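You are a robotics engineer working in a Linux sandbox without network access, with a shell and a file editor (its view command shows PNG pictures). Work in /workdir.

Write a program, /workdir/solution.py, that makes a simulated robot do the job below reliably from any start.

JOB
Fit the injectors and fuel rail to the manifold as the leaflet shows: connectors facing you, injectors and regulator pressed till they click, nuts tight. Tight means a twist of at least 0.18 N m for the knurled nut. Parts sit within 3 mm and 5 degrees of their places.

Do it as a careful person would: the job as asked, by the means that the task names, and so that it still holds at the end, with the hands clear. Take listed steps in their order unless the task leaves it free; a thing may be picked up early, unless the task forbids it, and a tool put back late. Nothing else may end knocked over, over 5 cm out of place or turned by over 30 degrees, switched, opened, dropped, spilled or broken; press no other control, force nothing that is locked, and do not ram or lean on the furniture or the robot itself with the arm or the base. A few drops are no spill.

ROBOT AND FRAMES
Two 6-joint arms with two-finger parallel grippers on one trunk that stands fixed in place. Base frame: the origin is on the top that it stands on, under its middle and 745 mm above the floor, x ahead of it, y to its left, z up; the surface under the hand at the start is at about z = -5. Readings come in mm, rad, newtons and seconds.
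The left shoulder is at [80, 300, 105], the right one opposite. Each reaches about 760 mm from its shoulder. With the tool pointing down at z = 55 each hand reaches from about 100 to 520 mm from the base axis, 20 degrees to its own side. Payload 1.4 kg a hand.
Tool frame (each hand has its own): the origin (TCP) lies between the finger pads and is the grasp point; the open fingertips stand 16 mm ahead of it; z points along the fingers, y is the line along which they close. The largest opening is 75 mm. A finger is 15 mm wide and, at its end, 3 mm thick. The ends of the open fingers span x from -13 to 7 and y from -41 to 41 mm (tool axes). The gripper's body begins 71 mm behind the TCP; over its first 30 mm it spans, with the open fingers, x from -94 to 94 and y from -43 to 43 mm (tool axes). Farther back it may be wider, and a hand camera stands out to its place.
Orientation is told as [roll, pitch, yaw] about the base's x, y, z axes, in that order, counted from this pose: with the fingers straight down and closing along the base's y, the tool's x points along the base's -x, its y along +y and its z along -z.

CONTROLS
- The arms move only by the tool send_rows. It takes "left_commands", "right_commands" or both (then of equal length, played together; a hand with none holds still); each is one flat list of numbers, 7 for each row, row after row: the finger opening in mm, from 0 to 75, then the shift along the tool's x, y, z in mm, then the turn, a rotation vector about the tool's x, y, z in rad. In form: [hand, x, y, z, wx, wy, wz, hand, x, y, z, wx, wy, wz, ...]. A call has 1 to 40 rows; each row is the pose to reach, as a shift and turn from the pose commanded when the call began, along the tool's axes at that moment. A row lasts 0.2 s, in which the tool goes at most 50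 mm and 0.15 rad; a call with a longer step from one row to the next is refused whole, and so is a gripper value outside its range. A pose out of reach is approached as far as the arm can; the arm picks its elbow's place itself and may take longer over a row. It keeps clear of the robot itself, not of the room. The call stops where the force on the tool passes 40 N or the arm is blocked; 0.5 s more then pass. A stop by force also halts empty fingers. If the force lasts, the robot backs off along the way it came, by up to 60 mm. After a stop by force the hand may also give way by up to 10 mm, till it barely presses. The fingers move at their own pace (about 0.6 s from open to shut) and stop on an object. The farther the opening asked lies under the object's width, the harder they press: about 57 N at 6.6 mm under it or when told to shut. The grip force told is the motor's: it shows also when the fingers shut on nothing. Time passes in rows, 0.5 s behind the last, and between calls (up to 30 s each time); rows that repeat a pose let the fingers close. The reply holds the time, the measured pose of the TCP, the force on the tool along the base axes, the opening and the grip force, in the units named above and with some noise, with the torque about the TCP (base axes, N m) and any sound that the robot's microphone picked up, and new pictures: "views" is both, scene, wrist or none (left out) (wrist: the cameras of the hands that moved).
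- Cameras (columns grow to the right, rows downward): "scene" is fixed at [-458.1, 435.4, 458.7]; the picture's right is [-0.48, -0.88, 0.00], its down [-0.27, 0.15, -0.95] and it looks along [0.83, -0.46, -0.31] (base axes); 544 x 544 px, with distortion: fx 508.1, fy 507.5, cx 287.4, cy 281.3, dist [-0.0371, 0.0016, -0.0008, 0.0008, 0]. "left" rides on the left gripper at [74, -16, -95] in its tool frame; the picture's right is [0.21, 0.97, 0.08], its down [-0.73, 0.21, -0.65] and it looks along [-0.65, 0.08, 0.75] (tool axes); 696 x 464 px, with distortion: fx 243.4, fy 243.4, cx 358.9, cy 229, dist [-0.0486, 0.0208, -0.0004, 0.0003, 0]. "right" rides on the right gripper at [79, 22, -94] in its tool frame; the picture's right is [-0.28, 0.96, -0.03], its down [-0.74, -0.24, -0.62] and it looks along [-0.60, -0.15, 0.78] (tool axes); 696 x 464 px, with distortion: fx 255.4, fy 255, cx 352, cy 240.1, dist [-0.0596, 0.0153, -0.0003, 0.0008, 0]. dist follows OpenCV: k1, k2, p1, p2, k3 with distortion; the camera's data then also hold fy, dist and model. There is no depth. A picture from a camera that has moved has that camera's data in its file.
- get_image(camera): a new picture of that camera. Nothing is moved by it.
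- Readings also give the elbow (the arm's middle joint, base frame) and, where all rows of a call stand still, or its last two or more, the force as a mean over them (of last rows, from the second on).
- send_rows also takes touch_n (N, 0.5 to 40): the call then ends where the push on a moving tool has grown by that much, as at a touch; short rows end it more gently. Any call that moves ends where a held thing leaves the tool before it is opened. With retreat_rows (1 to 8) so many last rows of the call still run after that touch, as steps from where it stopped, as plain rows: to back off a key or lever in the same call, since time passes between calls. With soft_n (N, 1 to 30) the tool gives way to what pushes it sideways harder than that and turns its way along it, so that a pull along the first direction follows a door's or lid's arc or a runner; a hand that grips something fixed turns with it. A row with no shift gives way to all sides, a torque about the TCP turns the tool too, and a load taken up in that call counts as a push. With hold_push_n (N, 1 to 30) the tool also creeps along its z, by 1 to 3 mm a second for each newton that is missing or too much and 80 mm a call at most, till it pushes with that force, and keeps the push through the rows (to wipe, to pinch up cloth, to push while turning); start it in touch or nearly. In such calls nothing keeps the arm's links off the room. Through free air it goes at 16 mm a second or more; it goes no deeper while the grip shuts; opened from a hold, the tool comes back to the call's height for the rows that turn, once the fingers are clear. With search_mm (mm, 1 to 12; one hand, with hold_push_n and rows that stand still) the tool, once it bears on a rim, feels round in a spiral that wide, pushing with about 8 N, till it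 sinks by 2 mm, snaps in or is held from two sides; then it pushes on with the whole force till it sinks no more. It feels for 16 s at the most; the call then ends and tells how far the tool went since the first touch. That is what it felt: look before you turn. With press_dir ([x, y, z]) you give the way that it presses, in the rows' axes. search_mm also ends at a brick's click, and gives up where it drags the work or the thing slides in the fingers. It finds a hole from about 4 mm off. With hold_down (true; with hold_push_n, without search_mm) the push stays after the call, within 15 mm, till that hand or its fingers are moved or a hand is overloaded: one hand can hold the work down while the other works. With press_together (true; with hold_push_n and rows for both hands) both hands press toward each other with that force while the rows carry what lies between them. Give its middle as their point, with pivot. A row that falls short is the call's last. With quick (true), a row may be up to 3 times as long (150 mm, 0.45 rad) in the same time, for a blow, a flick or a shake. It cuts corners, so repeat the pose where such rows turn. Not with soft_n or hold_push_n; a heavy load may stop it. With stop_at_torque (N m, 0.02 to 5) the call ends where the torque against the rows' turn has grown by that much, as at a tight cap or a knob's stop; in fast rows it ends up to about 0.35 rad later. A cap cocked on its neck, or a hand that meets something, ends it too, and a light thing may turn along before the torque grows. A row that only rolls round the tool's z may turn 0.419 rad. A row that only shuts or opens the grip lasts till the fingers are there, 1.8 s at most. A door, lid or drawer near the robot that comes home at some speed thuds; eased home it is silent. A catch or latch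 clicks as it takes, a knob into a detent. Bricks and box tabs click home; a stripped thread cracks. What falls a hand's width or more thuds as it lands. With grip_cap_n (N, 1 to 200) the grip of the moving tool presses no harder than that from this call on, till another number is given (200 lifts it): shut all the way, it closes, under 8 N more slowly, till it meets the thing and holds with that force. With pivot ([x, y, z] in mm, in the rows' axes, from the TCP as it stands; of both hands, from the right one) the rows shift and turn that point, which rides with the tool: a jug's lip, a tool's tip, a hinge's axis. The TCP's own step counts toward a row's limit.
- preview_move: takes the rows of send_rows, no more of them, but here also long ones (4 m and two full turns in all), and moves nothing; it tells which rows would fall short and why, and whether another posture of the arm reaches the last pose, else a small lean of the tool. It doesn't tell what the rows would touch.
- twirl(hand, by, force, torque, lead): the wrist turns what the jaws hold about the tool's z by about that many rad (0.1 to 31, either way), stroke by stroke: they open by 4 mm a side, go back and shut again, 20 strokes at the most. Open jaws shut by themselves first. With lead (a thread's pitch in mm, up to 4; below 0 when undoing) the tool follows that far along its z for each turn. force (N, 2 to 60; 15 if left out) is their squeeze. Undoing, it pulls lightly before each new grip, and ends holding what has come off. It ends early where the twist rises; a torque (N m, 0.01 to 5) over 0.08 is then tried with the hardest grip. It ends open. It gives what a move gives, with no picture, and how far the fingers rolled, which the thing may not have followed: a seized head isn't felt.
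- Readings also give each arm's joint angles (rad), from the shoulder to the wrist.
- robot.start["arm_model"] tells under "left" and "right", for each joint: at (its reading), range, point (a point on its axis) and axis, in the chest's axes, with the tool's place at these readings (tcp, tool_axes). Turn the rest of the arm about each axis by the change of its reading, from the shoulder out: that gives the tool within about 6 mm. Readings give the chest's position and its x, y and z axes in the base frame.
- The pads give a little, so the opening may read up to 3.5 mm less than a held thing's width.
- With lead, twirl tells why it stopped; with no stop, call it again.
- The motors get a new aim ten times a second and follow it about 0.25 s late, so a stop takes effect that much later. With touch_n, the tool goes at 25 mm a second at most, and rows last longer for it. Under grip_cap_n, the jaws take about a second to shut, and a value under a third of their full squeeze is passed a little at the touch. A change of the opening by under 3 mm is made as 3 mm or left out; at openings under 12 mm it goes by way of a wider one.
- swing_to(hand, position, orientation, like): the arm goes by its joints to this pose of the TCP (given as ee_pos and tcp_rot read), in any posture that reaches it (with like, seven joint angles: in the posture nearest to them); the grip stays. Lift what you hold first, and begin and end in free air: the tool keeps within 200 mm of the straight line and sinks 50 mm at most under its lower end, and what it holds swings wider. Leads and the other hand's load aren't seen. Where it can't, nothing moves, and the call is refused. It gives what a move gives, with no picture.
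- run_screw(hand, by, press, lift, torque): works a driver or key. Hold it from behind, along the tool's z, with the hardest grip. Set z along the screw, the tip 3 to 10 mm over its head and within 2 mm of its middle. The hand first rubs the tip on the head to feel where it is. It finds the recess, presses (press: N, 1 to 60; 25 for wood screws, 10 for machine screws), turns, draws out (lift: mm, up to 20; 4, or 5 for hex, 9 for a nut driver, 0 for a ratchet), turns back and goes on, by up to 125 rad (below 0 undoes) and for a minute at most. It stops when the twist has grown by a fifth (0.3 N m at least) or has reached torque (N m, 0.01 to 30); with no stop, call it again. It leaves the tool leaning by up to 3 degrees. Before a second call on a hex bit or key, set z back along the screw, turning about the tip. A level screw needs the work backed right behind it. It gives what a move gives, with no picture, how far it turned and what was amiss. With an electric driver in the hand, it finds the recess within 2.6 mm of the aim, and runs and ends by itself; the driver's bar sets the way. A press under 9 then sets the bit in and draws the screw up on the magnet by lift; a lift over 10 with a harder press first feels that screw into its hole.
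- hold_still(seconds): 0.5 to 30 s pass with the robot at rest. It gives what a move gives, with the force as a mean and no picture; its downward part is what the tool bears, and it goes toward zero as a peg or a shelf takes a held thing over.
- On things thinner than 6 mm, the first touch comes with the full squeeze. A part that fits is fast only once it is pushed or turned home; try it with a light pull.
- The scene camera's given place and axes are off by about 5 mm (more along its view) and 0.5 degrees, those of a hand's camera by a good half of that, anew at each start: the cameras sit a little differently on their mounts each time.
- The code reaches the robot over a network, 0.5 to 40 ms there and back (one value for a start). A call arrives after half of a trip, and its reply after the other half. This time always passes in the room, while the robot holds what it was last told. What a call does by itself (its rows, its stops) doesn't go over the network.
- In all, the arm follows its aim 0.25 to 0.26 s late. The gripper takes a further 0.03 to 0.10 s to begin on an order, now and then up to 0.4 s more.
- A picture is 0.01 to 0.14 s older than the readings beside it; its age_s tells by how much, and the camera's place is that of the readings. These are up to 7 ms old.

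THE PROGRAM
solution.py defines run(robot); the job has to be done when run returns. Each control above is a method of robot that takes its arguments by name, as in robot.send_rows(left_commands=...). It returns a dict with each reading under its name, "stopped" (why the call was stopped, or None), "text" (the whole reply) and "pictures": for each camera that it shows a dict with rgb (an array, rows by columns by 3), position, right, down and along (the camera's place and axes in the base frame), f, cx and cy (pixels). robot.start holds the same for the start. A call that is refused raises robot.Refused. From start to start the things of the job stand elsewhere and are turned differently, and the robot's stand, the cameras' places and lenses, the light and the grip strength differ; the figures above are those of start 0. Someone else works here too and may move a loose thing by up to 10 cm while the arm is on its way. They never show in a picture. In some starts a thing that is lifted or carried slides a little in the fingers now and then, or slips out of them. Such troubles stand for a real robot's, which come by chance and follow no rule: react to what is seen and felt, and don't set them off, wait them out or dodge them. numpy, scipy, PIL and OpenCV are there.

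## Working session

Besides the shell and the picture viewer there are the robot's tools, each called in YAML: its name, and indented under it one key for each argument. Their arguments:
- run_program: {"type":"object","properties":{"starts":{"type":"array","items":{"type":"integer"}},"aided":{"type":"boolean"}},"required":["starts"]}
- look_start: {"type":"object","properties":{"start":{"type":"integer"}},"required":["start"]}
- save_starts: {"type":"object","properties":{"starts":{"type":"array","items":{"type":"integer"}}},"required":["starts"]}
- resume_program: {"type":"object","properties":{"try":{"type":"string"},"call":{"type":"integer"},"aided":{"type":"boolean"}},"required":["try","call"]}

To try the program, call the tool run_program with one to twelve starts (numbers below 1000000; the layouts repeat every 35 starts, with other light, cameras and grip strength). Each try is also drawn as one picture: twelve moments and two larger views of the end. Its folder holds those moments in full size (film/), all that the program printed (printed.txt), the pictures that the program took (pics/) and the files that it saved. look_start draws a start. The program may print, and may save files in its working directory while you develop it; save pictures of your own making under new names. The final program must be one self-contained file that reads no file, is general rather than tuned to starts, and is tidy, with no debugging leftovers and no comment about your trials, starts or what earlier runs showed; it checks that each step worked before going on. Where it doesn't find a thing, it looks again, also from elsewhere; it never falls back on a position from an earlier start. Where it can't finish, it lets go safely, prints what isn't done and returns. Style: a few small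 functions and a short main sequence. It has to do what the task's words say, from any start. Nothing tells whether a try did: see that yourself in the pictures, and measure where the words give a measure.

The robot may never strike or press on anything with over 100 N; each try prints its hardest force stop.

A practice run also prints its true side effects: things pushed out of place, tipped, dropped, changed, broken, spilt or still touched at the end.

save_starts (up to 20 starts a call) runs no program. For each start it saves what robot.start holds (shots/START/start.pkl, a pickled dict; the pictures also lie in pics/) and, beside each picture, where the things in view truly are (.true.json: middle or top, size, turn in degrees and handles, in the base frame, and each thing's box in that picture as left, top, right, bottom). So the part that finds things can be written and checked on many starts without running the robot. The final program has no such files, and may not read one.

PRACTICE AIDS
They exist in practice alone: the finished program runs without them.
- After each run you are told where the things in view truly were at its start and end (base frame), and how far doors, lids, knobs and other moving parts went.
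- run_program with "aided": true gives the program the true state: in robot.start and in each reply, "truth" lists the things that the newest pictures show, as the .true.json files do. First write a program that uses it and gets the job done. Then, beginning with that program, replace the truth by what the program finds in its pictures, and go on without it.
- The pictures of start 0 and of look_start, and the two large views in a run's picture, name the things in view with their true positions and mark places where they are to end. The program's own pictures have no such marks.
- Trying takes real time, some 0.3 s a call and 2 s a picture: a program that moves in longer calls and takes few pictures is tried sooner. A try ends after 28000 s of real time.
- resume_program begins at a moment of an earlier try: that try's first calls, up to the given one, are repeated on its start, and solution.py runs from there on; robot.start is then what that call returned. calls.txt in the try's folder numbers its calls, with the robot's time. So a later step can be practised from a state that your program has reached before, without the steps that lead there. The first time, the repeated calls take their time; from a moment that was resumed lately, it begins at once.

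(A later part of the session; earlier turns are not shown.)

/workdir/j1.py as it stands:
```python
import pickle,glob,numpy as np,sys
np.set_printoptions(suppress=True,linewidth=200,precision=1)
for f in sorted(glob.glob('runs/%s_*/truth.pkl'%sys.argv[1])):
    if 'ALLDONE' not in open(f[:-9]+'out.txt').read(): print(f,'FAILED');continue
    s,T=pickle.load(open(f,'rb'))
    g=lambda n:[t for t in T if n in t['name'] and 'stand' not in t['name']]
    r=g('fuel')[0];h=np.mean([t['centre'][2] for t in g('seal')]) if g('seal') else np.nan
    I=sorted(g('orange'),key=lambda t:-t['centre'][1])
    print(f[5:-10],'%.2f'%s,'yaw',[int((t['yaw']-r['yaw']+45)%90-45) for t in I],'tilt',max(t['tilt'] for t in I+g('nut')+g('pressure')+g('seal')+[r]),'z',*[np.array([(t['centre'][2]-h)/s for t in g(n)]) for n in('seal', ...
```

run_program:
  starts: [73,75,77,79,81,83,86,88,90,93]
  aided: true

```text
start 73: the program ran to its end; ended at 2596 s after 1778 calls; force stops 0; side effects: none; picture: runs/045_start73/film.png
truly, at the start (base frame, mm): injector seal middle [496.0, 181.0, 0.0], turned 42.0 degrees; injector seal middle [313.0, 237.0, 0.0], turned 61.0 degrees; injector seal middle [155.0, 363.0, 0.0], turned 7.0 degrees; injector seal middle [568.0, 234.0, 0.0], turned 5.0 degrees; fuel rail middle [297.0, -23.0, 19.0], turned -118.0 degrees; rail spacer middle [181.0, -243.0, 26.0], turned 171.0 degrees; rail spacer middle [335.0, -210.0, 26.0], turned -171.0 degrees; orange injector middle [410.0, 450.0, 4.0], turned 41.0 degrees; orange injector middle [268.0, 318.0, 4.0], turned -71.0 degrees; orange injector middle [324.0, 208.0, 4.0], turned -84.0 degrees; orange injector middle [615.0, 360.0, 4.0], turned 136.0 degrees; knurled nut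 middle [427.0, -317.0, 2.0], turned 8.0 degrees; knurled nut middle [156.0, -186.0, 2.0], turned -130.0 degrees; pressure regulator middle [171.0, -42.0, 13.0], turned -85.0 degrees; injector stand middle [432.0, 246.0, 14.0], turned -107.0 degrees; regulator stand middle [258.0, -217.0, 4.0], turned -55.0 degrees
truly, at the end (base frame, mm): injector seal middle [399.0, 102.0, 40.0], turned 34.0 degrees; injector seal middle [391.0, 29.0, 40.0], turned -156.0 degrees; injector seal middle [375.0, -117.0, 40.0], turned 109.0 degrees; injector seal middle [382.0, -43.0, 40.0], turned -177.0 degrees; fuel rail middle [399.0, -12.0, 119.0], turned -96.0 degrees; rail spacer middle [403.0, -82.0, 71.0], turned -97.0 degrees; rail spacer middle [420.0, 62.0, 71.0], turned -113.0 degrees; orange injector middle [367.0, -116.0, 69.0], turned -96.0 degrees; orange injector middle [384.0, 30.0, 68.0], turned -97.0 degrees; orange injector middle [392.0, 102.0, 68.0], turned -95.0 degrees; orange injector middle [376.0, -43.0, 68.0], turned -98.0 degrees; knurled nut middle [403.0, -83.0, 115.0], turned 46.0 degrees; knurled nut middle [420.0, 63.0, 115.0], turned -62.0 degrees; pressure regulator middle [368.0, -154.0, 159.0], turned -133.0 degrees; injector stand middle [432.0, 246.0, 14.0], turned -107.0 degrees

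start 75: the program ran to its end; ended at 3310 s after 2215 calls; force stops 0; side effects: none; picture: runs/045_start75/film.png
truly, at the start (base frame, mm): injector seal middle [166.0, 204.0, -2.0], turned -6.0 degrees; injector seal middle [346.0, -172.0, -2.0], turned 82.0 degrees; injector seal middle [420.0, 438.0, -2.0], turned -68.0 degrees; injector seal middle [106.0, -96.0, -2.0], turned -58.0 degrees; fuel rail middle [268.0, 82.0, 18.0], turned -104.0 degrees; rail spacer middle [443.0, -244.0, 28.0], turned 147.0 degrees; rail spacer middle [359.0, -122.0, 28.0], turned 102.0 degrees; orange injector middle [214.0, 252.0, 3.0], turned -107.0 degrees; orange injector middle [385.0, 349.0, 3.0], turned 164.0 degrees; orange injector middle [563.0, 368.0, 3.0], turned 114.0 degrees; orange injector middle [305.0, 359.0, 3.0], turned -111.0 degrees; knurled nut middle [388.0, 407.0, 1.0], turned -66.0 degrees; knurled nut middle [547.0, 508.0, 1.0], turned 38.0 degrees; pressure regulator middle [157.0, 58.0, 13.0], turned 38.0 degrees; injector stand middle [481.0, 368.0, 8.0], turned -110.0 degrees; regulator stand middle [244.0, -199.0, 3.0], turned -119.0 degrees
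truly, at the end (base frame, mm): injector seal middle [400.0, 125.0, 43.0], turned -126.0 degrees; injector seal middle [384.0, 45.0, 43.0], turned -33.0 degrees; injector seal middle [368.0, -35.0, 43.0], turned 132.0 degrees; fuel rail middle [405.0, 79.0, 132.0], turned -101.0 degrees; rail spacer middle [403.0, -1.0, 78.0], turned 145.0 degrees; rail spacer middle [434.0, 160.0, 78.0], turned 143.0 degrees; orange injector middle [392.0, 127.0, 75.0], turned -100.0 degrees; orange injector middle [376.0, 47.0, 75.0], turned -101.0 degrees; orange injector middle [361.0, -34.0, 75.0], turned -100.0 degrees; knurled nut middle [435.0, 160.0, 127.0], turned -29.0 degrees; knurled nut middle [404.0, 0.0, 126.0], turned 71.0 degrees; pressure regulator middle [360.0, -75.0, 175.0], turned 98.0 degrees; regulator stand middle [244.0, -199.0, 3.0], turned -119.0 degrees

start 77: the program ran to its end; ended at 1827 s after 1130 calls; force stops 0; side effects: none; picture: runs/045_start77/film.png
truly, at the start (base frame, mm): injector seal middle [241.0, -385.0, 1.0], turned -132.0 degrees; injector seal middle [506.0, -354.0, 1.0], turned 119.0 degrees; injector seal middle [255.0, 269.0, 1.0], turned -153.0 degrees; fuel rail middle [263.0, -73.0, 18.0], turned -94.0 degrees; rail spacer middle [570.0, -330.0, 27.0], turned -141.0 degrees; rail spacer middle [239.0, -289.0, 27.0], turned -127.0 degrees; orange injector middle [289.0, 422.0, 5.0], turned -153.0 degrees; orange injector middle [167.0, 360.0, 5.0], turned 120.0 degrees; orange injector middle [425.0, 278.0, 5.0], turned -174.0 degrees; orange injector middle [431.0, -7.0, 45.0], turned -62.0 degrees; knurled nut middle [482.0, 187.0, 3.0], turned 128.0 degrees; knurled nut middle [274.0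, 196.0, 3.0], turned 40.0 degrees; pressure regulator middle [404.0, -298.0, 14.0], turned -151.0 degrees; regulator stand middle [360.0, -337.0, 24.0], turned -65.0 degrees; injector stand middle [347.0, 337.0, 9.0], turned -121.0 degrees; leaflet middle [668.0, -12.0, 127.0], turned -78.0 degrees
truly, at the end (base frame, mm): injector seal middle [409.0, -106.0, 40.0], turned -103.0 degrees; injector seal middle [395.0, -35.0, 40.0], turned -57.0 degrees; injector seal middle [379.0, 35.0, 40.0], turned 26.0 degrees; injector seal middle [365.0, 106.0, 40.0], turned -77.0 degrees; fuel rail middle [263.0, -73.0, 18.0], turned -94.0 degrees; rail spacer middle [426.0, -65.0, 71.0], turned -163.0 degrees; rail spacer middle [396.0, 75.0, 71.0], turned -60.0 degrees; orange injector middle [372.0, 34.0, 69.0], turned -78.0 degrees; orange injector middle [388.0, -37.0, 68.0], turned -79.0 degrees; orange injector middle [358.0, 104.0, 68.0], turned -76.0 degrees; orange injector middle [438.0, 3.0, 35.0], turned -124.0 degrees; knurled nut middle [482.0, 187.0, 3.0], turned 128.0 degrees; knurled nut middle [274.0, 196.0, 3.0], turned 40.0 degrees; pressure regulator middle [404.0, -298.0, 14.0], turned -151.0 degrees; regulator stand middle [360.0, -337.0, 24.0], turned -65.0 degrees; injector stand middle [347.0, 337.0, 9.0], turned -121.0 degrees

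start 79: the program ran to its end; ended at 2554 s after 1858 calls; force stops 0; side effects: none; picture: runs/045_start79/film.png
truly, at the start (base frame, mm): injector seal middle [219.0, 307.0, 1.0], turned 58.0 degrees; injector seal middle [123.0, -236.0, 1.0], turned -125.0 degrees; injector seal middle [497.0, 107.0, 1.0], turned -27.0 degrees; injector seal middle [249.0, 244.0, 1.0], turned -169.0 degrees; fuel rail middle [153.0, -58.0, 18.0], turned -79.0 degrees; rail spacer middle [356.0, -343.0, 27.0], turned 47.0 degrees; rail spacer middle [442.0, -304.0, 27.0], turned -8.0 degrees; orange injector middle [440.0, 346.0, 5.0], turned 124.0 degrees; orange injector middle [370.0, 127.0, 5.0], turned 161.0 degrees; orange injector middle [564.0, 166.0, 5.0], turned -167.0 degrees; orange injector middle [314.0, 162.0, 5.0], turned -78.0 degrees; knurled nut middle [220.0, 99.0, 3.0], turned -162.0 degrees; knurled nut middle [282.0, -478.0, 3.0], turned 176.0 degrees; pressure regulator middle [288.0, -373.0, 14.0], turned 71.0 degrees; injector stand middle [457.0, 213.0, 9.0], turned -99.0 degrees; regulator stand middle [219.0, -316.0, 6.0], turned -111.0 degrees
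truly, at the end (base frame, mm): injector seal middle [374.0, -192.0, 40.0], turned 33.0 degrees; injector seal middle [395.0, -52.0, 40.0], turned 38.0 degrees; injector seal middle [405.0, 18.0, 40.0], turned -38.0 degrees; injector seal middle [384.0, -122.0, 40.0], turned -135.0 degrees; fuel rail middle [401.0, -91.0, 117.0], turned -98.0 degrees; rail spacer middle [403.0, -160.0, 70.0], turned 127.0 degrees; rail spacer middle [424.0, -21.0, 70.0], turned -52.0 degrees; orange injector middle [367.0, -191.0, 68.0], turned -98.0 degrees; orange injector middle [398.0, 19.0, 68.0], turned -99.0 degrees; orange injector middle [378.0, -121.0, 67.0], turned -99.0 degrees; orange injector middle [388.0, -51.0, 67.0], turned -99.0 degrees; knurled nut middle [424.0, -20.0, 112.0], turned -172.0 degrees; knurled nut middle [403.0, -160.0, 112.0], turned -144.0 degrees; pressure regulator middle [368.0, -226.0, 155.0], turned 179.0 degrees; regulator stand middle [219.0, -316.0, 6.0], turned -111.0 degrees; injector stand middle [457.0, 213.0, 9.0], turned -99.0 degrees

start 81: the program ran to its end; ended at 2801 s after 1918 calls; force stops 0; side effects: none; picture: runs/045_start81/film.png
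truly, at the start (base frame, mm): injector seal middle [125.0, -12.0, -3.0], turned -40.0 degrees; injector seal middle [309.0, 356.0, -3.0], turned -63.0 degrees; injector seal middle [581.0, 409.0, -3.0], turned 28.0 degrees; injector seal middle [440.0, -259.0, -3.0], turned 18.0 degrees; fuel rail middle [297.0, -3.0, 16.0], turned -85.0 degrees; rail spacer middle [391.0, -190.0, 26.0], turned -40.0 degrees; rail spacer middle [223.0, -80.0, 26.0], turned -141.0 degrees; orange injector middle [237.0, 286.0, 2.0], turned 23.0 degrees; orange injector middle [419.0, 267.0, 2.0], turned 179.0 degrees; orange injector middle [526.0, 256.0, 2.0], turned 44.0 degrees; orange injector middle [584.0, 382.0, 2.0], turned 36.0 degrees; knurled nut middle [242.0, -296.0, 0.0], turned -126.0 degrees; pressure regulator middle [460.0, -338.0, 12.0], turned 59.0 degrees; injector stand middle [380.0, 292.0, 6.0], turned -101.0 degrees; regulator stand middle [359.0, -276.0, 2.0], turned -111.0 degrees; leaflet middle [632.0, -11.0, 121.0], turned -83.0 degrees
truly, at the end (base frame, mm): injector seal middle [387.0, 53.0, 41.0], turned -58.0 degrees; injector seal middle [396.0, -26.0, 41.0], turned 175.0 degrees; fuel rail middle [405.0, 11.0, 127.0], turned -84.0 degrees; rail spacer middle [426.0, -62.0, 74.0], turned -62.0 degrees; rail spacer middle [409.0, 96.0, 74.0], turned -4.0 degrees; orange injector middle [388.0, -27.0, 71.0], turned -83.0 degrees; orange injector middle [370.0, 130.0, 71.0], turned -83.0 degrees; orange injector middle [379.0, 52.0, 71.0], turned -84.0 degrees; orange injector middle [397.0, -105.0, 71.0], turned -85.0 degrees; knurled nut middle [409.0, 95.0, 121.0], turned 83.0 degrees; knurled nut middle [427.0, -62.0, 121.0], turned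 -55.0 degrees; pressure regulator middle [408.0, -144.0, 169.0], turned -173.0 degrees; regulator stand middle [359.0, -276.0, 2.0], turned -111.0 degrees; injector stand middle [379.0, 292.0, 6.0], turned -101.0 degrees

start 83: the program ran to its end; ended at 2408 s after 1558 calls; force stops 1, the hardest at 40 N; side effects: none; picture: runs/045_start83/film.png
truly, at the start (base frame, mm): injector seal middle [324.0, 308.0, 5.0], turned 28.0 degrees; injector seal middle [136.0, -44.0, 5.0], turned 81.0 degrees; injector seal middle [456.0, -406.0, 5.0], turned -29.0 degrees; injector seal middle [280.0, 364.0, 5.0], turned -162.0 degrees; fuel rail middle [254.0, -126.0, 25.0], turned -89.0 degrees; rail spacer middle [186.0, -394.0, 35.0], turned 23.0 degrees; rail spacer middle [358.0, -335.0, 35.0], turned 32.0 degrees; orange injector middle [335.0, 89.0, 12.0], turned 38.0 degrees; orange injector middle [218.0, 224.0, 10.0], turned -7.0 degrees; orange injector middle [289.0, 173.0, 10.0], turned 154.0 degrees; orange injector middle [499.0, 193.0, 10.0], turned 180.0 degrees; knurled nut middle [448.0, 102.0, 8.0], turned -79.0 degrees; knurled nut middle [306.0, -237.0, 8.0], turned 62.0 degrees; pressure regulator middle [325.0, -474.0, 20.0], turned 166.0 degrees; injector stand middle [391.0, 169.0, 15.0], turned -89.0 degrees; regulator stand middle [282.0, -365.0, 11.0], turned -127.0 degrees
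truly, at the end (base frame, mm): injector seal middle [373.0, -162.0, 50.0], turned 61.0 degrees; injector seal middle [371.0, 1.0, 50.0], turned -168.0 degrees; injector seal middle [372.0, -80.0, 50.0], turned -120.0 degrees; injector seal middle [374.0, -244.0, 50.0], turned -110.0 degrees; fuel rail middle [386.0, -125.0, 139.0], turned -89.0 degrees; rail spacer middle [401.0, -203.0, 85.0], turned 29.0 degrees; rail spacer middle [399.0, -39.0, 85.0], turned 114.0 degrees; orange injector middle [363.0, 2.0, 82.0], turned -89.0 degrees; orange injector middle [366.0, -244.0, 82.0], turned -89.0 degrees; orange injector middle [364.0, -80.0, 82.0], turned -89.0 degrees; orange injector middle [365.0, -163.0, 82.0], turned -87.0 degrees; knurled nut middle [399.0, -39.0, 134.0], turned -143.0 degrees; knurled nut middle [402.0, -203.0, 134.0], turned -144.0 degrees; pressure regulator middle [373.0, -286.0, 183.0], turned -80.0 degrees; regulator stand middle [282.0, -365.0, 11.0], turned -127.0 degrees; injector stand middle [391.0, 169.0, 15.0], turned -89.0 degrees

start 86: the program ran to its end; ended at 2902 s after 1831 calls; force stops 1, the hardest at 40 N; side effects: none; picture: runs/045_start86/film.png
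truly, at the start (base frame, mm): injector seal middle [501.0, 57.0, 3.0], turned 136.0 degrees; injector seal middle [471.0, 23.0, 3.0], turned -128.0 degrees; injector seal middle [269.0, 121.0, 3.0], turned 171.0 degrees; fuel rail middle [326.0, -158.0, 23.0], turned -78.0 degrees; rail spacer middle [533.0, -488.0, 33.0], turned -97.0 degrees; rail spacer middle [584.0, -510.0, 33.0], turned -67.0 degrees; orange injector middle [459.0, 51.0, 8.0], turned -128.0 degrees; orange injector middle [115.0, 46.0, 8.0], turned -151.0 degrees; orange injector middle [149.0, -80.0, 8.0], turned -142.0 degrees; orange injector middle [205.0, -207.0, 8.0], turned -102.0 degrees; knurled nut middle [373.0, -432.0, 6.0], turned 113.0 degrees; knurled nut middle [486.0, -548.0, 6.0], turned 128.0 degrees; pressure regulator middle [519.0, -403.0, 19.0], turned -5.0 degrees; injector stand middle [470.0, 127.0, 20.0], turned -9.0 degrees; leaflet middle [444.0, 579.0, 130.0], turned -163.0 degrees; regulator stand middle [464.0, -413.0, 9.0], turned -96.0 degrees
truly, at the end (base frame, mm): injector seal middle [410.0, -146.0, 48.0], turned 29.0 degrees; injector seal middle [394.0, -65.0, 48.0], turned -173.0 degrees; injector seal middle [441.0, -306.0, 48.0], turned -38.0 degrees; injector seal middle [426.0, -225.0, 48.0], turned 78.0 degrees; fuel rail middle [432.0, -187.0, 137.0], turned -79.0 degrees; rail spacer middle [430.0, -100.0, 83.0], turned -113.0 degrees; rail spacer middle [461.0, -260.0, 83.0], turned -55.0 degrees; orange injector middle [386.0, -67.0, 80.0], turned -79.0 degrees; orange injector middle [434.0, -307.0, 80.0], turned -78.0 degrees; orange injector middle [418.0, -227.0, 80.0], turned -80.0 degrees; orange injector middle [402.0, -147.0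, 80.0], turned -78.0 degrees; knurled nut middle [429.0, -100.0, 132.0], turned 100.0 degrees; knurled nut middle [461.0, -260.0, 132.0], turned 105.0 degrees; pressure regulator middle [448.0, -347.0, 181.0], turned -141.0 degrees; regulator stand middle [464.0, -413.0, 9.0], turned -96.0 degrees; leaflet middle [443.0, 581.0, 130.0], turned -164.0 degrees

start 88: the program ran to its end; ended at 2430 s after 1707 calls; force stops 0; side effects: none; picture: runs/045_start88/film.png
truly, at the start (base frame, mm): injector seal middle [252.0, 425.0, 2.0], turned -52.0 degrees; injector seal middle [547.0, 254.0, 2.0], turned -121.0 degrees; injector seal middle [495.0, 196.0, 2.0], turned -121.0 degrees; injector seal middle [188.0, 176.0, 2.0], turned -112.0 degrees; fuel rail middle [255.0, 35.0, 20.0], turned -90.0 degrees; rail spacer middle [206.0, -295.0, 30.0], turned -120.0 degrees; rail spacer middle [132.0, 37.0, 30.0], turned 66.0 degrees; orange injector middle [253.0, 411.0, 6.0], turned 63.0 degrees; orange injector middle [327.0, 292.0, 6.0], turned -40.0 degrees; orange injector middle [290.0, 220.0, 6.0], turned -104.0 degrees; orange injector middle [447.0, 473.0, 6.0], turned -103.0 degrees; knurled nut middle [313.0, -30.0, 4.0], turned -55.0 degrees; knurled nut middle [327.0, -396.0, 4.0], turned -93.0 degrees; pressure regulator middle [181.0, -192.0, 16.0], turned -56.0 degrees; injector stand middle [468.0, 306.0, 11.0], turned -131.0 degrees; regulator stand middle [291.0, -194.0, 7.0], turned -147.0 degrees
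truly, at the end (base frame, mm): injector seal middle [371.0, -88.0, 44.0], turned 93.0 degrees; injector seal middle [378.0, -12.0, 44.0], turned 66.0 degrees; injector seal middle [392.0, 139.0, 44.0], turned -143.0 degrees; injector seal middle [385.0, 63.0, 44.0], turned -161.0 degrees; fuel rail middle [394.0, 21.0, 126.0], turned -95.0 degrees; rail spacer middle [400.0, -53.0, 76.0], turned -55.0 degrees; rail spacer middle [414.0, 98.0, 76.0], turned -134.0 degrees; orange injector middle [371.0, -11.0, 73.0], turned -96.0 degrees; orange injector middle [378.0, 64.0, 73.0], turned -95.0 degrees; orange injector middle [385.0, 139.0, 73.0], turned -94.0 degrees; orange injector middle [364.0, -87.0, 73.0], turned -93.0 degrees; knurled nut middle [414.0, 99.0, 121.0], turned 140.0 degrees; knurled nut middle [400.0, -52.0, 121.0], turned -10.0 degrees; pressure regulator middle [366.0, -125.0, 166.0], turned -132.0 degrees; regulator stand middle [291.0, -194.0, 7.0], turned -147.0 degrees; injector stand middle [468.0, 306.0, 11.0], turned -131.0 degrees

start 90: the program ran to its end; ended at 2420 s after 1517 calls; force stops 1, the hardest at 40 N; side effects: none; picture: runs/045_start90/film.png
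truly, at the start (base frame, mm): injector seal middle [187.0, 0.0, -2.0], turned -141.0 degrees; injector seal middle [484.0, -408.0, -2.0], turned 56.0 degrees; injector seal middle [133.0, -516.0, -2.0], turned -20.0 degrees; injector seal middle [502.0, 89.0, -2.0], turned -135.0 degrees; fuel rail middle [288.0, -189.0, 18.0], turned 92.0 degrees; rail spacer middle [341.0, -423.0, 27.0], turned 71.0 degrees; rail spacer middle [322.0, -526.0, 27.0], turned 108.0 degrees; orange injector middle [566.0, 145.0, 3.0], turned -5.0 degrees; orange injector middle [207.0, 40.0, 3.0], turned -73.0 degrees; orange injector middle [200.0, 217.0, 3.0], turned -127.0 degrees; orange injector middle [274.0, 137.0, 3.0], turned 113.0 degrees; knurled nut middle [457.0, 239.0, 1.0], turned -169.0 degrees; knurled nut middle [103.0, -163.0, 1.0], turned 133.0 degrees; injector stand middle [401.0, 90.0, 8.0], turned -113.0 degrees; regulator stand middle [253.0, -492.0, 4.0], turned -89.0 degrees; leaflet middle [479.0, 555.0, 136.0], turned -177.0 degrees
truly, at the end (base frame, mm): injector seal middle [360.0, -67.0, 42.0], turned -72.0 degrees; injector seal middle [369.0, -225.0, 42.0], turned -125.0 degrees; injector seal middle [373.0, -304.0, 42.0], turned 47.0 degrees; injector seal middle [364.0, -146.0, 42.0], turned 157.0 degrees; fuel rail middle [380.0, -188.0, 128.0], turned -87.0 degrees; rail spacer middle [389.0, -105.0, 75.0], turned 160.0 degrees; rail spacer middle [398.0, -262.0, 75.0], turned 169.0 degrees; orange injector middle [365.0, -304.0, 73.0], turned -87.0 degrees; orange injector middle [353.0, -67.0, 72.0], turned -87.0 degrees; orange injector middle [361.0, -225.0, 72.0], turned -87.0 degrees; orange injector middle [357.0, -146.0, 72.0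], turned -86.0 degrees; knurled nut middle [398.0, -263.0, 123.0], turned 27.0 degrees; knurled nut middle [389.0, -105.0, 123.0], turned 44.0 degrees; pressure regulator middle [373.0, -343.0, 170.0], turned 108.0 degrees; regulator stand middle [253.0, -492.0, 4.0], turned -89.0 degrees; leaflet middle [479.0, 555.0, 136.0], turned -177.0 degrees

start 93: the program ran to its end; ended at 2578 s after 1753 calls; force stops 0; side effects: none; picture: runs/045_start93/film.png
truly, at the start (base frame, mm): injector seal middle [201.0, 376.0, 3.0], turned 81.0 degrees; injector seal middle [333.0, 60.0, 3.0], turned 61.0 degrees; injector seal middle [301.0, 332.0, 3.0], turned 172.0 degrees; injector seal middle [136.0, -141.0, 3.0], turned 28.0 degrees; fuel rail middle [222.0, 75.0, 22.0], turned -97.0 degrees; rail spacer middle [330.0, -11.0, 32.0], turned 141.0 degrees; rail spacer middle [388.0, -182.0, 32.0], turned 112.0 degrees; orange injector middle [602.0, 270.0, 8.0], turned 80.0 degrees; orange injector middle [595.0, 416.0, 8.0], turned -174.0 degrees; orange injector middle [348.0, 333.0, 8.0], turned -138.0 degrees; orange injector middle [344.0, 240.0, 8.0], turned -105.0 degrees; knurled nut middle [497.0, 244.0, 6.0], turned -139.0 degrees; knurled nut middle [126.0, 224.0, 6.0], turned -72.0 degrees; pressure regulator middle [377.0, -313.0, 18.0], turned 52.0 degrees; injector stand middle [436.0, 323.0, 12.0], turned -94.0 degrees; regulator stand middle [266.0, -282.0, 8.0], turned 55.0 degrees
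truly, at the end (base frame, mm): injector seal middle [399.0, 74.0, 46.0], turned 25.0 degrees; injector seal middle [394.0, -5.0, 46.0], turned 65.0 degrees; fuel rail middle [410.0, 30.0, 131.0], turned -94.0 degrees; rail spacer middle [427.0, 110.0, 79.0], turned 110.0 degrees; rail spacer middle [418.0, -45.0, 79.0], turned -175.0 degrees; orange injector middle [387.0, -4.0, 76.0], turned -93.0 degrees; orange injector middle [382.0, -82.0, 76.0], turned -93.0 degrees; orange injector middle [396.0, 151.0, 76.0], turned -93.0 degrees; orange injector middle [391.0, 74.0, 76.0], turned -93.0 degrees; knurled nut middle [428.0, 111.0, 126.0], turned -16.0 degrees; knurled nut middle [418.0, -45.0, 126.0], turned -116.0 degrees; pressure regulator middle [385.0, -122.0, 173.0], turned 174.0 degrees; regulator stand middle [266.0, -282.0, 8.0], turned 55.0 degrees; injector stand middle [436.0, 323.0, 12.0], turned -94.0 degrees
```

```bash
cd /workdir && python3 j1.py 045 2>&1 | cut -c1-200 | head -30; N=30 ./mis 045 | head -90
```

```text
045_start73 0.96 yaw [1, -1, -2, 0] tilt 2 z [0. 0. 0. 0.] [30.2 29.1 29.1 29.1] [32.2 32.2] [78. 78.] [82.1] [123.7]
045_start75 1.07 yaw [0, 1, 0, 1] tilt 1 z [0. 0. 0. 0.] [29.8 29.8 29.8 29.8] [32.6 32.6] [78.2 77.3] [82.9] [122.9]
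runs/045_start77/truth.pkl FAILED
045_start79 0.93 yaw [-1, -1, -1, 0] tilt 0 z [0. 0. 0. 0.] [30.1 30.1 29.  29. ] [32.2 32.2] [77.4 77.4] [82.7] [123.5]
045_start81 1.04 yaw [1, 0, 1, -1] tilt 1 z [0. 0. 0. 0.] [28.7 28.7 28.7 28.7] [31.6 31.6] [76.6 76.6] [82.3] [122.5]
045_start83 1.08 yaw [0, 0, 2, 0] tilt 1 z [0. 0. 0. 0.] [29.7 29.7 29.7 29.7] [32.5 32.5] [77.9 77.9] [82.5] [123.4]
045_start86 1.07 yaw [0, 1, -1, 1] tilt 1 z [0. 0. 0. 0.] [29.8 29.8 29.8 29.8] [32.6 32.6] [78.1 78.1] [82.8] [123.7]
045_start88 1.00 yaw [1, 0, -1, 2] tilt 1 z [0. 0. 0. 0.] [29.1 29.1 29.1 29.1] [32.2 32.2] [77.4 77.4] [82.4] [122.6]
045_start90 1.04 yaw [0, 1, 0, 0] tilt 1 z [0. 0. 0. 0.] [29.8 28.8 28.8 28.8] [31.7 31.7] [77.8 77.8] [82.6] [122.9]
045_start93 1.03 yaw [1, 1, 1, 1] tilt 2 z [0. 0. 0. 0.] [29.2 29.2 29.2 29.2] [32.1 32.1] [77.9 77.9] [82.7] [123.6]
== runs/045_start73
== runs/045_start75
418 the right arm finds no free way [take, approach, travel, route] 
608  (left hand): SLIP [approach, travel] 
640 a row fell short [take, approach, travel] 
729 a row fell short [take, approach, travel] 
861 the injector doesnt go in [set_in, feel_in] 
1781 the regulator is gone [take] 
2081 the regulator is not where it was put [inspect] 
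== runs/045_start77
== runs/045_start79
== runs/045_start81
810 the rail is gone [take] 
== runs/045_start83
160 the fingers missed the seal [take] 
251  (right hand): force 40 N  [push_seal, press] 
== runs/045_start86
237 the seal is gone [take] 
314  (right hand): force 40 N  [push_seal, press] 
690  (left hand): SLIP [approach, travel] 
== runs/045_start88
222 no hand can take the seal [plan] 
441 the injector is gone [take] 
471 the injector is gone [take] 
1569 the regulator is gone [take] 
== runs/045_start90
176  (right hand): force 40 N  [push_seal, press] 
== runs/045_start93
347 the injector is gone [take] 
```

```bash
cd /workdir && W=600 N=30 ./lg 045_start77 'stock|FAILED|Mishap|manifold' ; ls runs/045_start77 runs/045_start77/s | grep -v -E 'refit|sight' | tr '\n' ' ' | cut -c1-1500; ls runs/045_start77/pics | wc -l
```

```text
72 92 manifold 0.48966279905935717 0.944879213563125
72 92 stock rail[249. -79. 20.] seal[254. 269. 5.] seal[503. -355. 5.] seal[255. 109. 5.] seal[237. -384. 4.] injector stand[346. 338. 14.] regulator stand[357. -336. 29.] injector[426. 289. 9.] injector[177. 364. 9.] injector[286. 434. 10.] regulator[403. -298. 19.] nut[273. 196. 9.] nut[481. 187. 9.] spacer[235. -288. 30.] spacer[567. -331. 30.]
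194 294 stock rail[249. -79. 20.] seal[254. 269. 5.] seal[503. -355. 5.] seal[255. 109. 5.] seal[237. -384. 4.] injector stand[346. 338. 14.] regulator stand[357. -336. 29.] injector[426. 289. 9.] injector[177. 364. 9.] injector[286. 434. 10.] regulator[403. -298. 19.] nut[273. 196. 9.] nut[481. 187. 9.] spacer[235. -288. 30.] spacer[567. -331. 30.]
849 1348 stock rail[249. -79. 20.] seal[377. 35. 44.] seal[393. -34. 44.] seal[363. 106. 44.] seal[407. -105. 44.] injector stand[346. 338. 14.] regulator stand[357. -336. 29.] injector[360. 105. 83.] injector[389. -36. 83.] injector[374. 34. 84.] regulator[403. -298. 19.] nut[273. 196. 9.] nut[481. 187. 9.] spacer[395. 75. 74.] spacer[424. -65. 74.]
973 1551 stock rail[249. -79. 20.] seal[377. 35. 44.] seal[393. -34. 44.] seal[363. 106. 44.] seal[407. -105. 44.] injector stand[346. 338. 14.] regulator stand[357. -336. 29.] injector[360. 105. 83.] injector[389. -36. 83.] injector[374. 34. 84.] regulator[403. -298. 19.] nut[273. 196. 9.] nut[481. 187. 9.] spacer[395. 75. 74.] spacer[424. -65. 74.]
1097 1742 stock rail[249. -79. 20.] seal[377. 35. 44.] seal[393. -34. 44.] seal[363. 106. 44.] seal[407. -105. 44.] injector stand[346. 338. 14.] regulator stand[357. -336. 29.] injector[360. 105. 83.] injector[389. -36. 83.] injector[374. 34. 84.] regulator[403. -298. 19.] nut[273. 196. 9.] nut[481. 187. 9.] spacer[395. 75. 74.] spacer[424. -65. 74.]
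1097 1742 FAILED pose)[0]<9 for t in b.things): install(bnatf)
 raise Mishap(f"no {name} was found")
<run_path>.Mishap: no injector was found
runs/045_start77: calls.txt film film.png log.pkl out.txt pics printed.txt s solution.py truth.pkl  runs/045_start77/s: 0194_search.pkl 0194_state.pkl 0217_state.pkl 0231_state.pkl 0249_state.pkl 0272_state.pkl 0286_state.pkl 0306_state.pkl 0330_state.pkl 0346_state.pkl 0365_state.pkl 0386_state.pkl 0402_state.pkl 0428_state.pkl 0450_state.pkl 0475_state.pkl 0496_state.pkl 0518_state.pkl 0540_state.pkl 0567_state.pkl 0613_state.pkl 0633_state.pkl 0657_state.pkl 0679_state.pkl 0701_state.pkl 0725_state.pkl 0849_search.pkl 0973_search.pkl 1097_search.pkl 
570
```

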